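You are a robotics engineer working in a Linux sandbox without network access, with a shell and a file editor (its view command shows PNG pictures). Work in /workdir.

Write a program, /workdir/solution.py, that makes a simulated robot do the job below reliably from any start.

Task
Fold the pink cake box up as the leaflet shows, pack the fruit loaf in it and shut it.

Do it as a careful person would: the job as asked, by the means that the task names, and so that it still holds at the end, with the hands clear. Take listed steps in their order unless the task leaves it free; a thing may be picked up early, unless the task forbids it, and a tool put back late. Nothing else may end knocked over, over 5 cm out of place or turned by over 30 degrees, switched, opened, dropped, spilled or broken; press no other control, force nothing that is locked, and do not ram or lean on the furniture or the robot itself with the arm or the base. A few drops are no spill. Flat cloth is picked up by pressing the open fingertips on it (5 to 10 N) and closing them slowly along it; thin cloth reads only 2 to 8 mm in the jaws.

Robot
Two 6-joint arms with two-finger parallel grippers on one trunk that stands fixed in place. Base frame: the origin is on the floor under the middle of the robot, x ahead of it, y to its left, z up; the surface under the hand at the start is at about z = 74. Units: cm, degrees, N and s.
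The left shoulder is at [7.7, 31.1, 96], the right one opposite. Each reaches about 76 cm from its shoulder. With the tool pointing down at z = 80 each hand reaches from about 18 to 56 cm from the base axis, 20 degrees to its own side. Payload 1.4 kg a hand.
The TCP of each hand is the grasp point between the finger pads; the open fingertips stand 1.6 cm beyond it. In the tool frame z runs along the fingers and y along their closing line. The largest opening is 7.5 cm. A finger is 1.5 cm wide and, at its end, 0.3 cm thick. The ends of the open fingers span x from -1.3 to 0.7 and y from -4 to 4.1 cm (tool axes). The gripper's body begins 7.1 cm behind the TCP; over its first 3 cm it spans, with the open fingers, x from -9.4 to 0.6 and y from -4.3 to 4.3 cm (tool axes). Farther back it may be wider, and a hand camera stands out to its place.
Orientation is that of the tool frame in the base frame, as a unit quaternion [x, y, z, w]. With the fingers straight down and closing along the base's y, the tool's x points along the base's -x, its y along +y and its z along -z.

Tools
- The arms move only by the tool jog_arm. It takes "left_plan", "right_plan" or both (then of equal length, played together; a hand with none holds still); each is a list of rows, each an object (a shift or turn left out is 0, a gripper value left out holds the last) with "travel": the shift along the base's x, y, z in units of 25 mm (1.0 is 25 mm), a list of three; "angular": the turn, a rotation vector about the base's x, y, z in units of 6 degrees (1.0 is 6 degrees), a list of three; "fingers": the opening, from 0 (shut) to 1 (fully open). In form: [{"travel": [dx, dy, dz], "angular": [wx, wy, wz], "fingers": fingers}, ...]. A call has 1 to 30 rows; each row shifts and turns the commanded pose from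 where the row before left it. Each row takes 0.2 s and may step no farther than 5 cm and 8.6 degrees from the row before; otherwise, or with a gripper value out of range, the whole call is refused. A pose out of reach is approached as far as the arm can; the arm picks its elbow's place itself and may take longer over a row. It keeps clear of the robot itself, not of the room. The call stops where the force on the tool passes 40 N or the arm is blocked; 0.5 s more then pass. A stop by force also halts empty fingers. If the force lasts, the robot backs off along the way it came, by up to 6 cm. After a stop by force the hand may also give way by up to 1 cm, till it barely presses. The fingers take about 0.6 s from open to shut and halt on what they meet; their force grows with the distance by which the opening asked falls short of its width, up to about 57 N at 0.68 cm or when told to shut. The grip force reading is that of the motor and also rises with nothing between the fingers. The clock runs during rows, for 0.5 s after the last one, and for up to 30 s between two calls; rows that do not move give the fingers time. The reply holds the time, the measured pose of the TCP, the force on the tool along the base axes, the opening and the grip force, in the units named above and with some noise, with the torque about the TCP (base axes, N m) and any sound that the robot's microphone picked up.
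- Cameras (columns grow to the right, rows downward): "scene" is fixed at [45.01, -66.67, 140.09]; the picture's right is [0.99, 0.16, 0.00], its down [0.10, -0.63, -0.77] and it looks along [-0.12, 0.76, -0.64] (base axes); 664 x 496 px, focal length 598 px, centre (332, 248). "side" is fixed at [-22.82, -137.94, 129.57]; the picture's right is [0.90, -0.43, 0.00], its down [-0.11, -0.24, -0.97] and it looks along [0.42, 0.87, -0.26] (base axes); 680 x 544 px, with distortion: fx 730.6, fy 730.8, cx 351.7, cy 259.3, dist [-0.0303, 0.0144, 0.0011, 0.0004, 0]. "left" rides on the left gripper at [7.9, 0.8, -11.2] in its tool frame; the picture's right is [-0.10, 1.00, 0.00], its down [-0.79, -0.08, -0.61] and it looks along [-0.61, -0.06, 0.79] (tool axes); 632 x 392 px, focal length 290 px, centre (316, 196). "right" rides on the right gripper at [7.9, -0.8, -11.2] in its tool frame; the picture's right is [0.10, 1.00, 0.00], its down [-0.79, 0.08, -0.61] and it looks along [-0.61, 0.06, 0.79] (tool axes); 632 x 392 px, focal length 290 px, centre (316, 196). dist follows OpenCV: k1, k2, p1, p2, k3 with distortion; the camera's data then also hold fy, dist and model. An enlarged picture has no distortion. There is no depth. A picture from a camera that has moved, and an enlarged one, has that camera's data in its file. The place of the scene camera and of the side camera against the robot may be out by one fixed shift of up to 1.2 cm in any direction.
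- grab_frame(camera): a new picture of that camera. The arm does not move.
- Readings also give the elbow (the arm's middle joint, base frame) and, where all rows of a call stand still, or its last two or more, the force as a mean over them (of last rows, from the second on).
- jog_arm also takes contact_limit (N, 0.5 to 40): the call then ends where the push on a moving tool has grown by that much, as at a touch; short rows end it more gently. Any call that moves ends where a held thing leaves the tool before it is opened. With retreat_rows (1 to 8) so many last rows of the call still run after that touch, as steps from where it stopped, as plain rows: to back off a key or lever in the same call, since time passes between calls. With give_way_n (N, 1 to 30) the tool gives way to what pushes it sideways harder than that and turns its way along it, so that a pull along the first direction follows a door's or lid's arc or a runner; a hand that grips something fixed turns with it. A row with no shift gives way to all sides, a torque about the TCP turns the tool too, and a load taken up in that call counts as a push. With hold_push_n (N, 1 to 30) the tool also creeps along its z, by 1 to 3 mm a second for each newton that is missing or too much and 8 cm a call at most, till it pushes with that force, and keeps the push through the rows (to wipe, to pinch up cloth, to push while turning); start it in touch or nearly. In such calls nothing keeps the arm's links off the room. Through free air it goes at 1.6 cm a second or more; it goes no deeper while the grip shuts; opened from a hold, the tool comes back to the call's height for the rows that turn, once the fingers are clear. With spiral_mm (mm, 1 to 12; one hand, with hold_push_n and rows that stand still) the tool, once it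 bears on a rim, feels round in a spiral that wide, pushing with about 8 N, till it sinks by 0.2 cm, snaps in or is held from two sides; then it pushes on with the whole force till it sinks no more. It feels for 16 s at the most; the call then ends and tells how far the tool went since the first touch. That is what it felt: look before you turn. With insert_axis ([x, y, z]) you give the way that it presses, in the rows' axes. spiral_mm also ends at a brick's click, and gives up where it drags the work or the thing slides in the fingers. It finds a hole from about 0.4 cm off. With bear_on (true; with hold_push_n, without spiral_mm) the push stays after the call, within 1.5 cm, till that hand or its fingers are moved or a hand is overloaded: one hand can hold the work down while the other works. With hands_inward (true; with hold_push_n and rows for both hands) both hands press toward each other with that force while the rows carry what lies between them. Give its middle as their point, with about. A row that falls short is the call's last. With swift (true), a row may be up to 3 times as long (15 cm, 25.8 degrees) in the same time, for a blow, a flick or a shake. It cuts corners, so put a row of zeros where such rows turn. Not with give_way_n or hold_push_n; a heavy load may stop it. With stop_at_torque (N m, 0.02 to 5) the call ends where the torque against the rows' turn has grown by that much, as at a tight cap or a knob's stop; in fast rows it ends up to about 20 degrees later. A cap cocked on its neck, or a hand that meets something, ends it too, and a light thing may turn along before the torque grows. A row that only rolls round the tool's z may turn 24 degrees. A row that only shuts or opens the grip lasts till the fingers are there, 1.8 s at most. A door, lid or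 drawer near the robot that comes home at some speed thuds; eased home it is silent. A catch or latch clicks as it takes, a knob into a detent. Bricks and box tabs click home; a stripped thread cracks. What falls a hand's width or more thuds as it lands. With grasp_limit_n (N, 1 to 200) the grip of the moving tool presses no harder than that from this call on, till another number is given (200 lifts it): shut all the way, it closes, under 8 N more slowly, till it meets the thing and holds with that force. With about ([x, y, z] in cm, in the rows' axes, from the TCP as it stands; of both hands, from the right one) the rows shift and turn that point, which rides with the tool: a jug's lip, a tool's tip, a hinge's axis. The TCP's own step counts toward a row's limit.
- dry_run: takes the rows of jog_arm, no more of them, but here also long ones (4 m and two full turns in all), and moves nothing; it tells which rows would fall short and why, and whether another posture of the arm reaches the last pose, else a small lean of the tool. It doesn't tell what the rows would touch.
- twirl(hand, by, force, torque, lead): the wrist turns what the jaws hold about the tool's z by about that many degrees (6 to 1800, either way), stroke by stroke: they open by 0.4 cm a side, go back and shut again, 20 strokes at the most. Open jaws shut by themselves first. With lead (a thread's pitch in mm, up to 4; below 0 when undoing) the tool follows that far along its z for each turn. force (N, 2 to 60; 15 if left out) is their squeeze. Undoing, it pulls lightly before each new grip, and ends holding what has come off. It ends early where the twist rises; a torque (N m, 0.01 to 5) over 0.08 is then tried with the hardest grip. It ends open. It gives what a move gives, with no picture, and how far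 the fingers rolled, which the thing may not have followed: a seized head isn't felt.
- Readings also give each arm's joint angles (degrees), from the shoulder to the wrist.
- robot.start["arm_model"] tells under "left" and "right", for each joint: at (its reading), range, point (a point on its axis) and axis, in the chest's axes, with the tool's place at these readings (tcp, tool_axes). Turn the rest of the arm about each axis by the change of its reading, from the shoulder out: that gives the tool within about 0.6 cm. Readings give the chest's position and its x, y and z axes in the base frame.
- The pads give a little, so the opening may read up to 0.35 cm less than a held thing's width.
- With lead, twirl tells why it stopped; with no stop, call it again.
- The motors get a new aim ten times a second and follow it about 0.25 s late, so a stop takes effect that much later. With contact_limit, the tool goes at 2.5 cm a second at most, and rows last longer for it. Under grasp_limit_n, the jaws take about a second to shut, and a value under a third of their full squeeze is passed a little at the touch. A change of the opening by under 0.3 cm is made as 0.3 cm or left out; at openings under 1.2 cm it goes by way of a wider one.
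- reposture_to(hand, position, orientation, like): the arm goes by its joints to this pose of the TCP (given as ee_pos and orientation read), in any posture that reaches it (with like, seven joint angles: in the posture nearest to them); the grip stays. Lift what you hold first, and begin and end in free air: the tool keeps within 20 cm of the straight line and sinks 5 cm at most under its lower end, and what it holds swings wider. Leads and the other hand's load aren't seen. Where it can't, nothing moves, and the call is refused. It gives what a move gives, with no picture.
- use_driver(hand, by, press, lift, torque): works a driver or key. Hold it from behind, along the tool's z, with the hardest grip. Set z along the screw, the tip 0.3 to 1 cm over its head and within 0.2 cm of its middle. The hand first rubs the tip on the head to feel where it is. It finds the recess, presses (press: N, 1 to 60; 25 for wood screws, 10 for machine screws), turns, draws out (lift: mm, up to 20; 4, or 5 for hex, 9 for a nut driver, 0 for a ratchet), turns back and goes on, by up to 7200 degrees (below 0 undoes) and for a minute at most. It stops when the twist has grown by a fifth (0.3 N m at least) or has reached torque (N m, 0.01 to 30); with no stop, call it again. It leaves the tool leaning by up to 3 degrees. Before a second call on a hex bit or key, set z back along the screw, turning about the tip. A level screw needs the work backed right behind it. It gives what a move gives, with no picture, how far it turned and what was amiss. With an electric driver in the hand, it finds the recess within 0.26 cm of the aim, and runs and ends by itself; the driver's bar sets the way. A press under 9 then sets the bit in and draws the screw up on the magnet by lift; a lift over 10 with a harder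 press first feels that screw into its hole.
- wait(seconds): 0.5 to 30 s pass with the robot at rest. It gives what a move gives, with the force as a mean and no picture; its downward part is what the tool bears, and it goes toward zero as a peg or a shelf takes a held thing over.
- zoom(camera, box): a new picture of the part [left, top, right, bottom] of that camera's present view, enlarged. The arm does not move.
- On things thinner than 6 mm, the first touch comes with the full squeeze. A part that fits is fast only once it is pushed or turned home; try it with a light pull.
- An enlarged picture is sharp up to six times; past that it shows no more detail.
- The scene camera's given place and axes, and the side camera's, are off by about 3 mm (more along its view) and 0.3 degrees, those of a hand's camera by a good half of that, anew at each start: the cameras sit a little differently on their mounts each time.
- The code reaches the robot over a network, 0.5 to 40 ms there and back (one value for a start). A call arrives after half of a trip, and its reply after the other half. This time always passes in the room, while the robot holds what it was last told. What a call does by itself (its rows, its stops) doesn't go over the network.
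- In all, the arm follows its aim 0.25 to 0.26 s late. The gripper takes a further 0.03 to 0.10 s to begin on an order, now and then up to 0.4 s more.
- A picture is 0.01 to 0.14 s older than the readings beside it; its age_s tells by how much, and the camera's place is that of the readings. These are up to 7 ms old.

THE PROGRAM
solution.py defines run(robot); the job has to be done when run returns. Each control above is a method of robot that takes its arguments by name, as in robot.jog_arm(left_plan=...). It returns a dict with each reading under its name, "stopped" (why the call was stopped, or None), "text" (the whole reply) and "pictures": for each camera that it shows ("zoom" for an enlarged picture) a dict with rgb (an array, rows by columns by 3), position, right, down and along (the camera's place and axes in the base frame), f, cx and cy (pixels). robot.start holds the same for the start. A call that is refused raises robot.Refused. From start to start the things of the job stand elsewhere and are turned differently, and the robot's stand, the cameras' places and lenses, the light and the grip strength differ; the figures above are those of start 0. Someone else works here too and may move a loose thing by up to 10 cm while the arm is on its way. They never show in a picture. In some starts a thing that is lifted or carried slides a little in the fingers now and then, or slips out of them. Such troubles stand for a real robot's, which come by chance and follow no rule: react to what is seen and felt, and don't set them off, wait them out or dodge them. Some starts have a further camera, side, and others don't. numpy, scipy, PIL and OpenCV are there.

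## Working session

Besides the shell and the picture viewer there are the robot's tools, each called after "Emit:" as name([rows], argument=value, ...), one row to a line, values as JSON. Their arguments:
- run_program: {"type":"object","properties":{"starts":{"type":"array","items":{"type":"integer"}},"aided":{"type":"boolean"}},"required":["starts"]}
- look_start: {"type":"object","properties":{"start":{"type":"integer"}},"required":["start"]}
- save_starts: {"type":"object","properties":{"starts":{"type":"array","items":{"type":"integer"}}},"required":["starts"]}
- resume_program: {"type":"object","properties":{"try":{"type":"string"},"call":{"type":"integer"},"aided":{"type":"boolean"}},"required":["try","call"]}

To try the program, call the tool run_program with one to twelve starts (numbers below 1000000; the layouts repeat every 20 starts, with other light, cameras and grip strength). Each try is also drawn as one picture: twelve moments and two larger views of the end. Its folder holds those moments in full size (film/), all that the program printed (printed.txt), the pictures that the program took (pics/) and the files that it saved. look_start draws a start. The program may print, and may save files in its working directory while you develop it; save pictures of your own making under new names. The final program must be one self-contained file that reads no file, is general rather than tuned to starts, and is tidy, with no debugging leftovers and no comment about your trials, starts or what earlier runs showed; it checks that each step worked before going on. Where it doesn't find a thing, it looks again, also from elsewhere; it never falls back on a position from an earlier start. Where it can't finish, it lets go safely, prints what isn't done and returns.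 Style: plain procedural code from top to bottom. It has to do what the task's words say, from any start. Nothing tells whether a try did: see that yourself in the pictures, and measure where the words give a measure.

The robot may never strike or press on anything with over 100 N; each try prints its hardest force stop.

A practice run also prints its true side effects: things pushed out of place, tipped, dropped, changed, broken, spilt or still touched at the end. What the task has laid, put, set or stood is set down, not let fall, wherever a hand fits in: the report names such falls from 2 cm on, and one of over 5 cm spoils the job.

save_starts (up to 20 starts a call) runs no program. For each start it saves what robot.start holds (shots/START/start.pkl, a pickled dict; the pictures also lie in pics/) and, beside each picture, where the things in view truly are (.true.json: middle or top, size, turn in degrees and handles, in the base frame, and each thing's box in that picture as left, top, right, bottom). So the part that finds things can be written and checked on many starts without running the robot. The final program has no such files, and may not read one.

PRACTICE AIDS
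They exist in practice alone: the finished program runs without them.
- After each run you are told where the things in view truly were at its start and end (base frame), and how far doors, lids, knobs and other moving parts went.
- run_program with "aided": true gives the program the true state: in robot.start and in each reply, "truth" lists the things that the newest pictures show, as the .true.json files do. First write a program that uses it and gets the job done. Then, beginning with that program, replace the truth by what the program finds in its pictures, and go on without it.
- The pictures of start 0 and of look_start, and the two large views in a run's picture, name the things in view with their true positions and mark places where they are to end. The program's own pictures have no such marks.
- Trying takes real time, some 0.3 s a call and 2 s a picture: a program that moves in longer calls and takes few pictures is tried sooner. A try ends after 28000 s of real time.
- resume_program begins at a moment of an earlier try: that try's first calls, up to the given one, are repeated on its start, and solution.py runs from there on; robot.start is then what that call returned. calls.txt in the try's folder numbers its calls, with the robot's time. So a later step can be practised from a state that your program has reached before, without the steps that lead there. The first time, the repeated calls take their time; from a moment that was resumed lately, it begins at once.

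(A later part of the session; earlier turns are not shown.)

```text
start 139: the program ran to its end; ended at 715 s after 448 calls; force stops 0; side effects: none; picture: runs/116_start139/film.png
truly, at the start (base frame, cm): pink cake box middle [37.2, 20.6, 74.1], turned -104.0 degrees; fruit loaf middle [34.6, -2.6, 75.5], turned 161.0 degrees; pink cake box inside top [37.4, 20.6, 74.3], turned -104.0 degrees; pink cake box front wall middle [29.6, 22.5, 74.1], turned to -0.0 degrees (shut 90.0, open 0.0); pink cake box right front ear middle [27.2, 12.5, 74.1], turned to -0.0 degrees (shut 90.0, open 0.0); pink cake box wall top middle [26.7, 23.3, 74.1], turned to -0.0 degrees (shut 90.0, open 0.0); pink cake box right side middle [34.7, 10.6, 74.1], turned to -0.0 degrees (shut 90.0, open 0.0); pink cake box inner wall middle [23.9, 24.0, 74.1], turned to -0.0 degrees (shut 90.0, open 0.0); pink cake box left front ear middle [32.2, 32.5, 74.1], turned to -0.0 degrees (shut 90.0, open 0.0); pink cake box left side middle [39.8, 30.6, 74.1], turned to -0.0 degrees (shut 90.0, open 0.0); pink cake box right back ear middle [42.2, 8.7, 74.1], turned to 0.0 degrees (shut 90.0, open 0.0); pink cake box back wall middle [44.8, 18.7, 74.1], turned to -0.0 degrees (shut 90.0, open 0.0); pink cake box left back ear middle [47.3, 28.7, 74.1], turned to 0.0 degrees (shut 90.0, open 0.0); pink cake box right lid wing middle [49.9, 8.1, 74.1], turned to 0.0 degrees (shut 90.0, open 0.0); pink cake box lid middle [51.9, 16.9, 74.1], turned to -0.0 degrees (shut 90.0, open 0.0); pink cake box left lid wing middle [54.3, 25.5, 74.1], turned to 0.0 degrees (shut 90.0, open 0.0)
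truly, at the end (base frame, cm): pink cake box middle [32.5, -2.3, 74.1], turned -4.0 degrees; fruit loaf middle [32.3, -2.2, 75.8], turned 176.0 degrees; pink cake box inside top [32.5, -2.1, 74.3], turned -4.0 degrees; pink cake box wall top middle [32.1, -7.1, 79.5], turned to 89.0 degrees (shut 90.0, open 0.0); pink cake box front wall middle [32.1, -7.5, 76.8], turned to 89.5 degrees (shut 90.0, open 0.0); pink cake box inner wall middle [32.1, -6.7, 76.8], turned to 90.2 degrees (shut 90.0, open 0.0); pink cake box lid flap middle [32.2, -6.3, 77.1], turned to 86.3 degrees (shut 90.0, open 0.0); pink cake box left side middle [24.8, -1.7, 76.8], turned to 89.9 degrees (shut 90.0, open 0.0); pink cake box lid middle [32.5, -1.6, 79.4], turned to 93.4 degrees (shut 90.0, open 0.0); pink cake box left lid wing middle [25.3, -1.2, 77.6], turned to 90.2 degrees (shut 90.0, open 0.0); pink cake box right side middle [40.1, -2.9, 76.8], turned to 89.9 degrees (shut 90.0, open 0.0); pink cake box right lid wing middle [39.6, -2.3, 77.6], turned to 91.3 degrees (shut 90.0, open 0.0); pink cake box left back ear middle [28.1, 2.9, 76.8], turned to 89.6 degrees (shut 90.0, open 0.0); pink cake box back wall middle [32.9, 3.0, 76.8], turned to 87.7 degrees (shut 90.0, open 0.0); pink cake box right back ear middle [37.5, 2.2, 76.8], turned to 89.5 degrees (shut 90.0, open 0.0)
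truly, parts that move: pink cake box front wall turns from 90 (shut) to 0 (open) degrees: -0 at the start, -0.3 to 90.5 on the way, 89.5 at the end; pink cake box right front ear turns from 90 (shut) to 0 (open) degrees: -0 at the start, -39.6 to 148.7 on the way, 89.6 at the end; pink cake box wall top turns from 90 (shut) to 0 (open) degrees: -0 at the start, -0 to 97.3 on the way, 89 at the end; pink cake box right side turns from 90 (shut) to 0 (open) degrees: -0 at the start, -0 to 149.6 on the way, 89.9 at the end; pink cake box inner wall turns from 90 (shut) to 0 (open) degrees: -0 at the start, -0 to 100.3 on the way, 90.2 at the end; pink cake box left front ear turns from 90 (shut) to 0 (open) degrees: -0 at the start, -27.9 to 148.1 on the way, 89.6 at the end; pink cake box left side turns from 90 (shut) to 0 (open) degrees: -0 at the start, -0 to 146.4 on the way, 89.9 at the end; pink cake box right back ear turns from 90 (shut) to 0 (open) degrees: 0 at the start, -39.5 to 149.1 on the way, 89.5 at the end
The box is folded, packed and shut.

start 140: the program ran to its end; ended at 751 s after 469 calls; force stops 0; side effects: none; picture: runs/116_start140/film.png
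truly, at the start (base frame, cm): pink cake box middle [44.7, 6.9, 74.1], turned -161.0 degrees; fruit loaf middle [41.9, -23.2, 75.5], turned -143.0 degrees; pink cake box inside top [44.7, 6.8, 74.3], turned -161.0 degrees; pink cake box right front ear middle [32.4, 10.9, 74.1], turned to -0.0 degrees (shut 90.0, open 0.0); pink cake box right side middle [34.9, 3.6, 74.1], turned to -0.0 degrees (shut 90.0, open 0.0); pink cake box front wall middle [42.1, 14.3, 74.1], turned to -0.0 degrees (shut 90.0, open 0.0); pink cake box wall top middle [41.2, 17.1, 74.1], turned to -0.0 degrees (shut 90.0, open 0.0); pink cake box inner wall middle [40.2, 19.9, 74.1], turned to 0.0 degrees (shut 90.0, open 0.0); pink cake box right back ear middle [37.5, -3.8, 74.1], turned to 0.0 degrees (shut 90.0, open 0.0); pink cake box back wall middle [47.2, -0.5, 74.1], turned to -0.0 degrees (shut 90.0, open 0.0); pink cake box left front ear middle [51.9, 17.6, 74.1], turned to -0.0 degrees (shut 90.0, open 0.0); pink cake box right lid wing middle [41.2, -10.5, 74.1], turned to 0.0 degrees (shut 90.0, open 0.0); pink cake box left side middle [54.4, 10.3, 74.1], turned to -0.0 degrees (shut 90.0, open 0.0); pink cake box lid middle [49.6, -7.4, 74.1], turned to -0.0 degrees (shut 90.0, open 0.0); pink cake box left back ear middle [56.9, 2.9, 74.1], turned to 0.0 degrees (shut 90.0, open 0.0); pink cake box lid flap middle [51.8, -13.8, 74.1], turned to -0.0 degrees (shut 90.0, open 0.0)
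truly, at the end (base frame, cm): pink cake box middle [32.9, -1.6, 74.1], turned -4.0 degrees; fruit loaf middle [33.0, -1.7, 75.8], turned 176.0 degrees; pink cake box front wall middle [32.5, -6.7, 76.8], turned to 89.5 degrees (shut 90.0, open 0.0); pink cake box wall top middle [32.5, -6.4, 79.4], turned to 90.5 degrees (shut 90.0, open 0.0); pink cake box inner wall middle [32.5, -6.0, 76.8], turned to 88.7 degrees (shut 90.0, open 0.0); pink cake box lid flap middle [32.6, -5.6, 77.1], turned to 86.4 degrees (shut 90.0, open 0.0); pink cake box left side middle [25.2, -1.0, 76.8], turned to 89.7 degrees (shut 90.0, open 0.0); pink cake box lid middle [32.9, -0.9, 79.4], turned to 93.4 degrees (shut 90.0, open 0.0); pink cake box left lid wing middle [25.8, -0.5, 77.6], turned to 90.7 degrees (shut 90.0, open 0.0); pink cake box right side middle [40.5, -2.1, 76.8], turned to 89.7 degrees (shut 90.0, open 0.0); pink cake box right lid wing middle [40.0, -1.6, 77.6], turned to 92.0 degrees (shut 90.0, open 0.0); pink cake box left back ear middle [28.5, 3.6, 76.8], turned to 89.5 degrees (shut 90.0, open 0.0); pink cake box back wall middle [33.3, 3.7, 76.8], turned to 87.7 degrees (shut 90.0, open 0.0); pink cake box right back ear middle [38.0, 2.9, 76.8], turned to 89.5 degrees (shut 90.0, open 0.0)
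truly, parts that move: pink cake box right front ear turns from 90 (shut) to 0 (open) degrees: -0 at the start, -25.7 to 148.5 on the way, 89.6 at the end; pink cake box right side turns from 90 (shut) to 0 (open) degrees: -0 at the start, -0 to 145.5 on the way, 89.7 at the end; pink cake box front wall turns from 90 (shut) to 0 (open) degrees: -0 at the start, -0.3 to 90.6 on the way, 89.5 at the end; pink cake box wall top turns from 90 (shut) to 0 (open) degrees: -0 at the start, -0.1 to 97.5 on the way, 90.5 at the end; pink cake box inner wall turns from 90 (shut) to 0 (open) degrees: 0 at the start, 0 to 107.9 on the way, 88.7 at the end; pink cake box right back ear turns from 90 (shut) to 0 (open) degrees: 0 at the start, -25.6 to 153.2 on the way, 89.5 at the end; pink cake box back wall turns from 90 (shut) to 0 (open) degrees: -0 at the start, -0.4 to 90.5 on the way, 87.7 at the end; pink cake box left front ear turns from 90 (shut) to 0 (open) degrees: -0 at the start, -22.4 to 145.2 on the way, 89.6 at the end
The box is folded, packed and shut.

start 141: the program ran to its end; ended at 783 s after 479 calls; force stops 0; side effects: none; picture: runs/116_start141/film.png
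truly, at the start (base frame, cm): pink cake box middle [25.1, 16.9, 74.1], turned -28.0 degrees; fruit loaf middle [30.1, -7.5, 75.5], turned -37.0 degrees; pink cake box inside top [25.1, 17.0, 74.3], turned -28.0 degrees; pink cake box right front ear middle [30.5, 5.2, 74.1], turned to -0.0 degrees (shut 90.0, open 0.0); pink cake box inner wall middle [18.6, 4.7, 74.1], turned to 0.0 degrees (shut 90.0, open 0.0); pink cake box wall top middle [20.0, 7.3, 74.1], turned to -0.0 degrees (shut 90.0, open 0.0); pink cake box front wall middle [21.4, 10.0, 74.1], turned to -0.0 degrees (shut 90.0, open 0.0); pink cake box right side middle [34.2, 12.0, 74.1], turned to -0.0 degrees (shut 90.0, open 0.0); pink cake box back wall middle [28.8, 23.8, 74.1], turned to -0.0 degrees (shut 90.0, open 0.0); pink cake box lid middle [32.2, 30.2, 74.1], turned to -0.0 degrees (shut 90.0, open 0.0); pink cake box left front ear middle [12.3, 14.9, 74.1], turned to -0.0 degrees (shut 90.0, open 0.0); pink cake box left lid wing middle [24.4, 34.7, 74.1], turned to 0.0 degrees (shut 90.0, open 0.0); pink cake box left back ear middle [19.6, 28.6, 74.1], turned to 0.0 degrees (shut 90.0, open 0.0); pink cake box right lid wing middle [40.2, 26.2, 74.1], turned to 0.0 degrees (shut 90.0, open 0.0); pink cake box right back ear middle [37.8, 18.9, 74.1], turned to 0.0 degrees (shut 90.0, open 0.0); pink cake box lid flap middle [35.4, 36.2, 74.1], turned to -0.0 degrees (shut 90.0, open 0.0)
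truly, at the end (base frame, cm): pink cake box middle [32.6, -1.5, 74.1], turned -4.0 degrees; fruit loaf middle [32.8, -1.7, 75.8], turned -5.0 degrees; pink cake box wall top middle [32.2, -6.3, 79.5], turned to 89.0 degrees (shut 90.0, open 0.0); pink cake box front wall middle [32.2, -6.6, 76.8], turned to 89.5 degrees (shut 90.0, open 0.0); pink cake box inner wall middle [32.2, -5.9, 76.8], turned to 90.2 degrees (shut 90.0, open 0.0); pink cake box lid flap middle [32.3, -5.5, 77.1], turned to 86.4 degrees (shut 90.0, open 0.0); pink cake box left side middle [24.9, -0.9, 76.8], turned to 89.7 degrees (shut 90.0, open 0.0); pink cake box lid middle [32.6, -0.8, 79.4], turned to 93.3 degrees (shut 90.0, open 0.0); pink cake box left lid wing middle [25.5, -0.4, 77.6], turned to 91.0 degrees (shut 90.0, open 0.0); pink cake box left back ear middle [28.2, 3.7, 76.8], turned to 89.5 degrees (shut 90.0, open 0.0); pink cake box right side middle [40.2, -2.1, 76.8], turned to 89.7 degrees (shut 90.0, open 0.0); pink cake box right lid wing middle [39.7, -1.5, 77.6], turned to 91.7 degrees (shut 90.0, open 0.0); pink cake box back wall middle [33.0, 3.8, 76.8], turned to 87.7 degrees (shut 90.0, open 0.0); pink cake box right back ear middle [37.7, 3.0, 76.8], turned to 89.5 degrees (shut 90.0, open 0.0)
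truly, parts that move: pink cake box right front ear turns from 90 (shut) to 0 (open) degrees: -0 at the start, -27.1 to 145.7 on the way, 89.6 at the end; pink cake box inner wall turns from 90 (shut) to 0 (open) degrees: 0 at the start, 0 to 107.1 on the way, 90.2 at the end; pink cake box wall top turns from 90 (shut) to 0 (open) degrees: -0 at the start, -0 to 97.6 on the way, 89 at the end; pink cake box front wall turns from 90 (shut) to 0 (open) degrees: -0 at the start, -1.1 to 91.1 on the way, 89.5 at the end; pink cake box right side turns from 90 (shut) to 0 (open) degrees: -0 at the start, -0 to 146 on the way, 89.7 at the end; pink cake box back wall turns from 90 (shut) to 0 (open) degrees: -0 at the start, -0.3 to 90.5 on the way, 87.7 at the end; pink cake box lid turns from 90 (shut) to 0 (open) degrees: -0 at the start, -3.7 to 93.6 on the way, 93.3 at the end; pink cake box left front ear turns from 90 (shut) to 0 (open) degrees: -0 at the start, -24.7 to 145.9 on the way, 89.6 at the end
The box is folded, packed and shut.
```

```bash
cd /workdir && md5sum solution.py && wc solution.py && ls runs | tail -15 && ls runs/116_start130 runs/116_start130/pics | head -80
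```

```text
c4fdae5a81c1fd4339caa15c6665c5aa  solution.py
 1647  9983 72758 solution.py
114_start18
115_start13
115_start16
116_start130
116_start131
116_start132
116_start133
116_start134
116_start135
116_start136
116_start137
116_start138
116_start139
116_start140
116_start141
runs/116_start130:
calls.txt
film
film.png
pics
printed.txt
solution.py

runs/116_start130/pics:
000_left.json
000_left.png
000_right.json
000_right.png
000_scene.json
000_scene.png
000_side.json
000_side.png
001_scene.json
001_scene.png
002_right.json
002_right.png
003_side.json
003_side.png
011_right.json
011_right.png
013_right.json
013_right.png
016_right.json
016_right.png
027_right.json
027_right.png
041_scene.json
041_scene.png
042_right.json
042_right.png
043_left.json
043_left.png
044_side.json
044_side.png
056_scene.json
056_scene.png
057_right.json
057_right.png
058_left.json
058_left.png
059_side.json
059_side.png
071_scene.json
071_scene.png
072_right.json
072_right.png
073_left.json
073_left.png
074_side.json
074_side.png
079_left.json
079_left.png
080_right.json
080_right.png
100_left.json
100_left.png
101_right.json
101_right.png
105_left.json
105_left.png
106_right.json
106_right.png
125_left.json
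125_left.png
126_right.json
126_right.png
130_left.json
130_left.png
131_right.json
131_right.png
153_left.json
153_left.png
154_right.json
154_right.png
158_left.json
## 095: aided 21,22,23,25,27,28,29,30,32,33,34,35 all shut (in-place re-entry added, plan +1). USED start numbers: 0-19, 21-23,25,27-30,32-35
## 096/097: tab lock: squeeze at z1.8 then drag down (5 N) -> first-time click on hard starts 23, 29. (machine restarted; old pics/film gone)
## 098: forced drop in front of box recovers (/tmp/drop.py, resume 095_start27 #319)
```

```bash
cd /workdir && cat runs/116_start130/printed.txt | tail -40; ls runs/116_start130/pics | tail -30; ls runs/116_start130/film
```

```text
The box is folded, packed and shut.
443_right.json
443_right.png
449_left.json
449_left.png
450_right.json
450_right.png
454_left.json
454_left.png
455_right.json
455_right.png
458_left.json
458_left.png
459_right.json
459_right.png
466_right.json
466_right.png
468_right.json
468_right.png
470_right.json
470_right.png
472_right.json
472_right.png
474_right.json
474_right.png
476_right.json
476_right.png
492_left.json
492_left.png
493_right.json
493_right.png
00_0s.png
01_34s.png
02_70s.png
03_94s.png
04_146s.png
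05_220s.png
06_312s.png
07_439s.png
08_613s.png
09_655s.png
10_662s.png
11_737s.png
```

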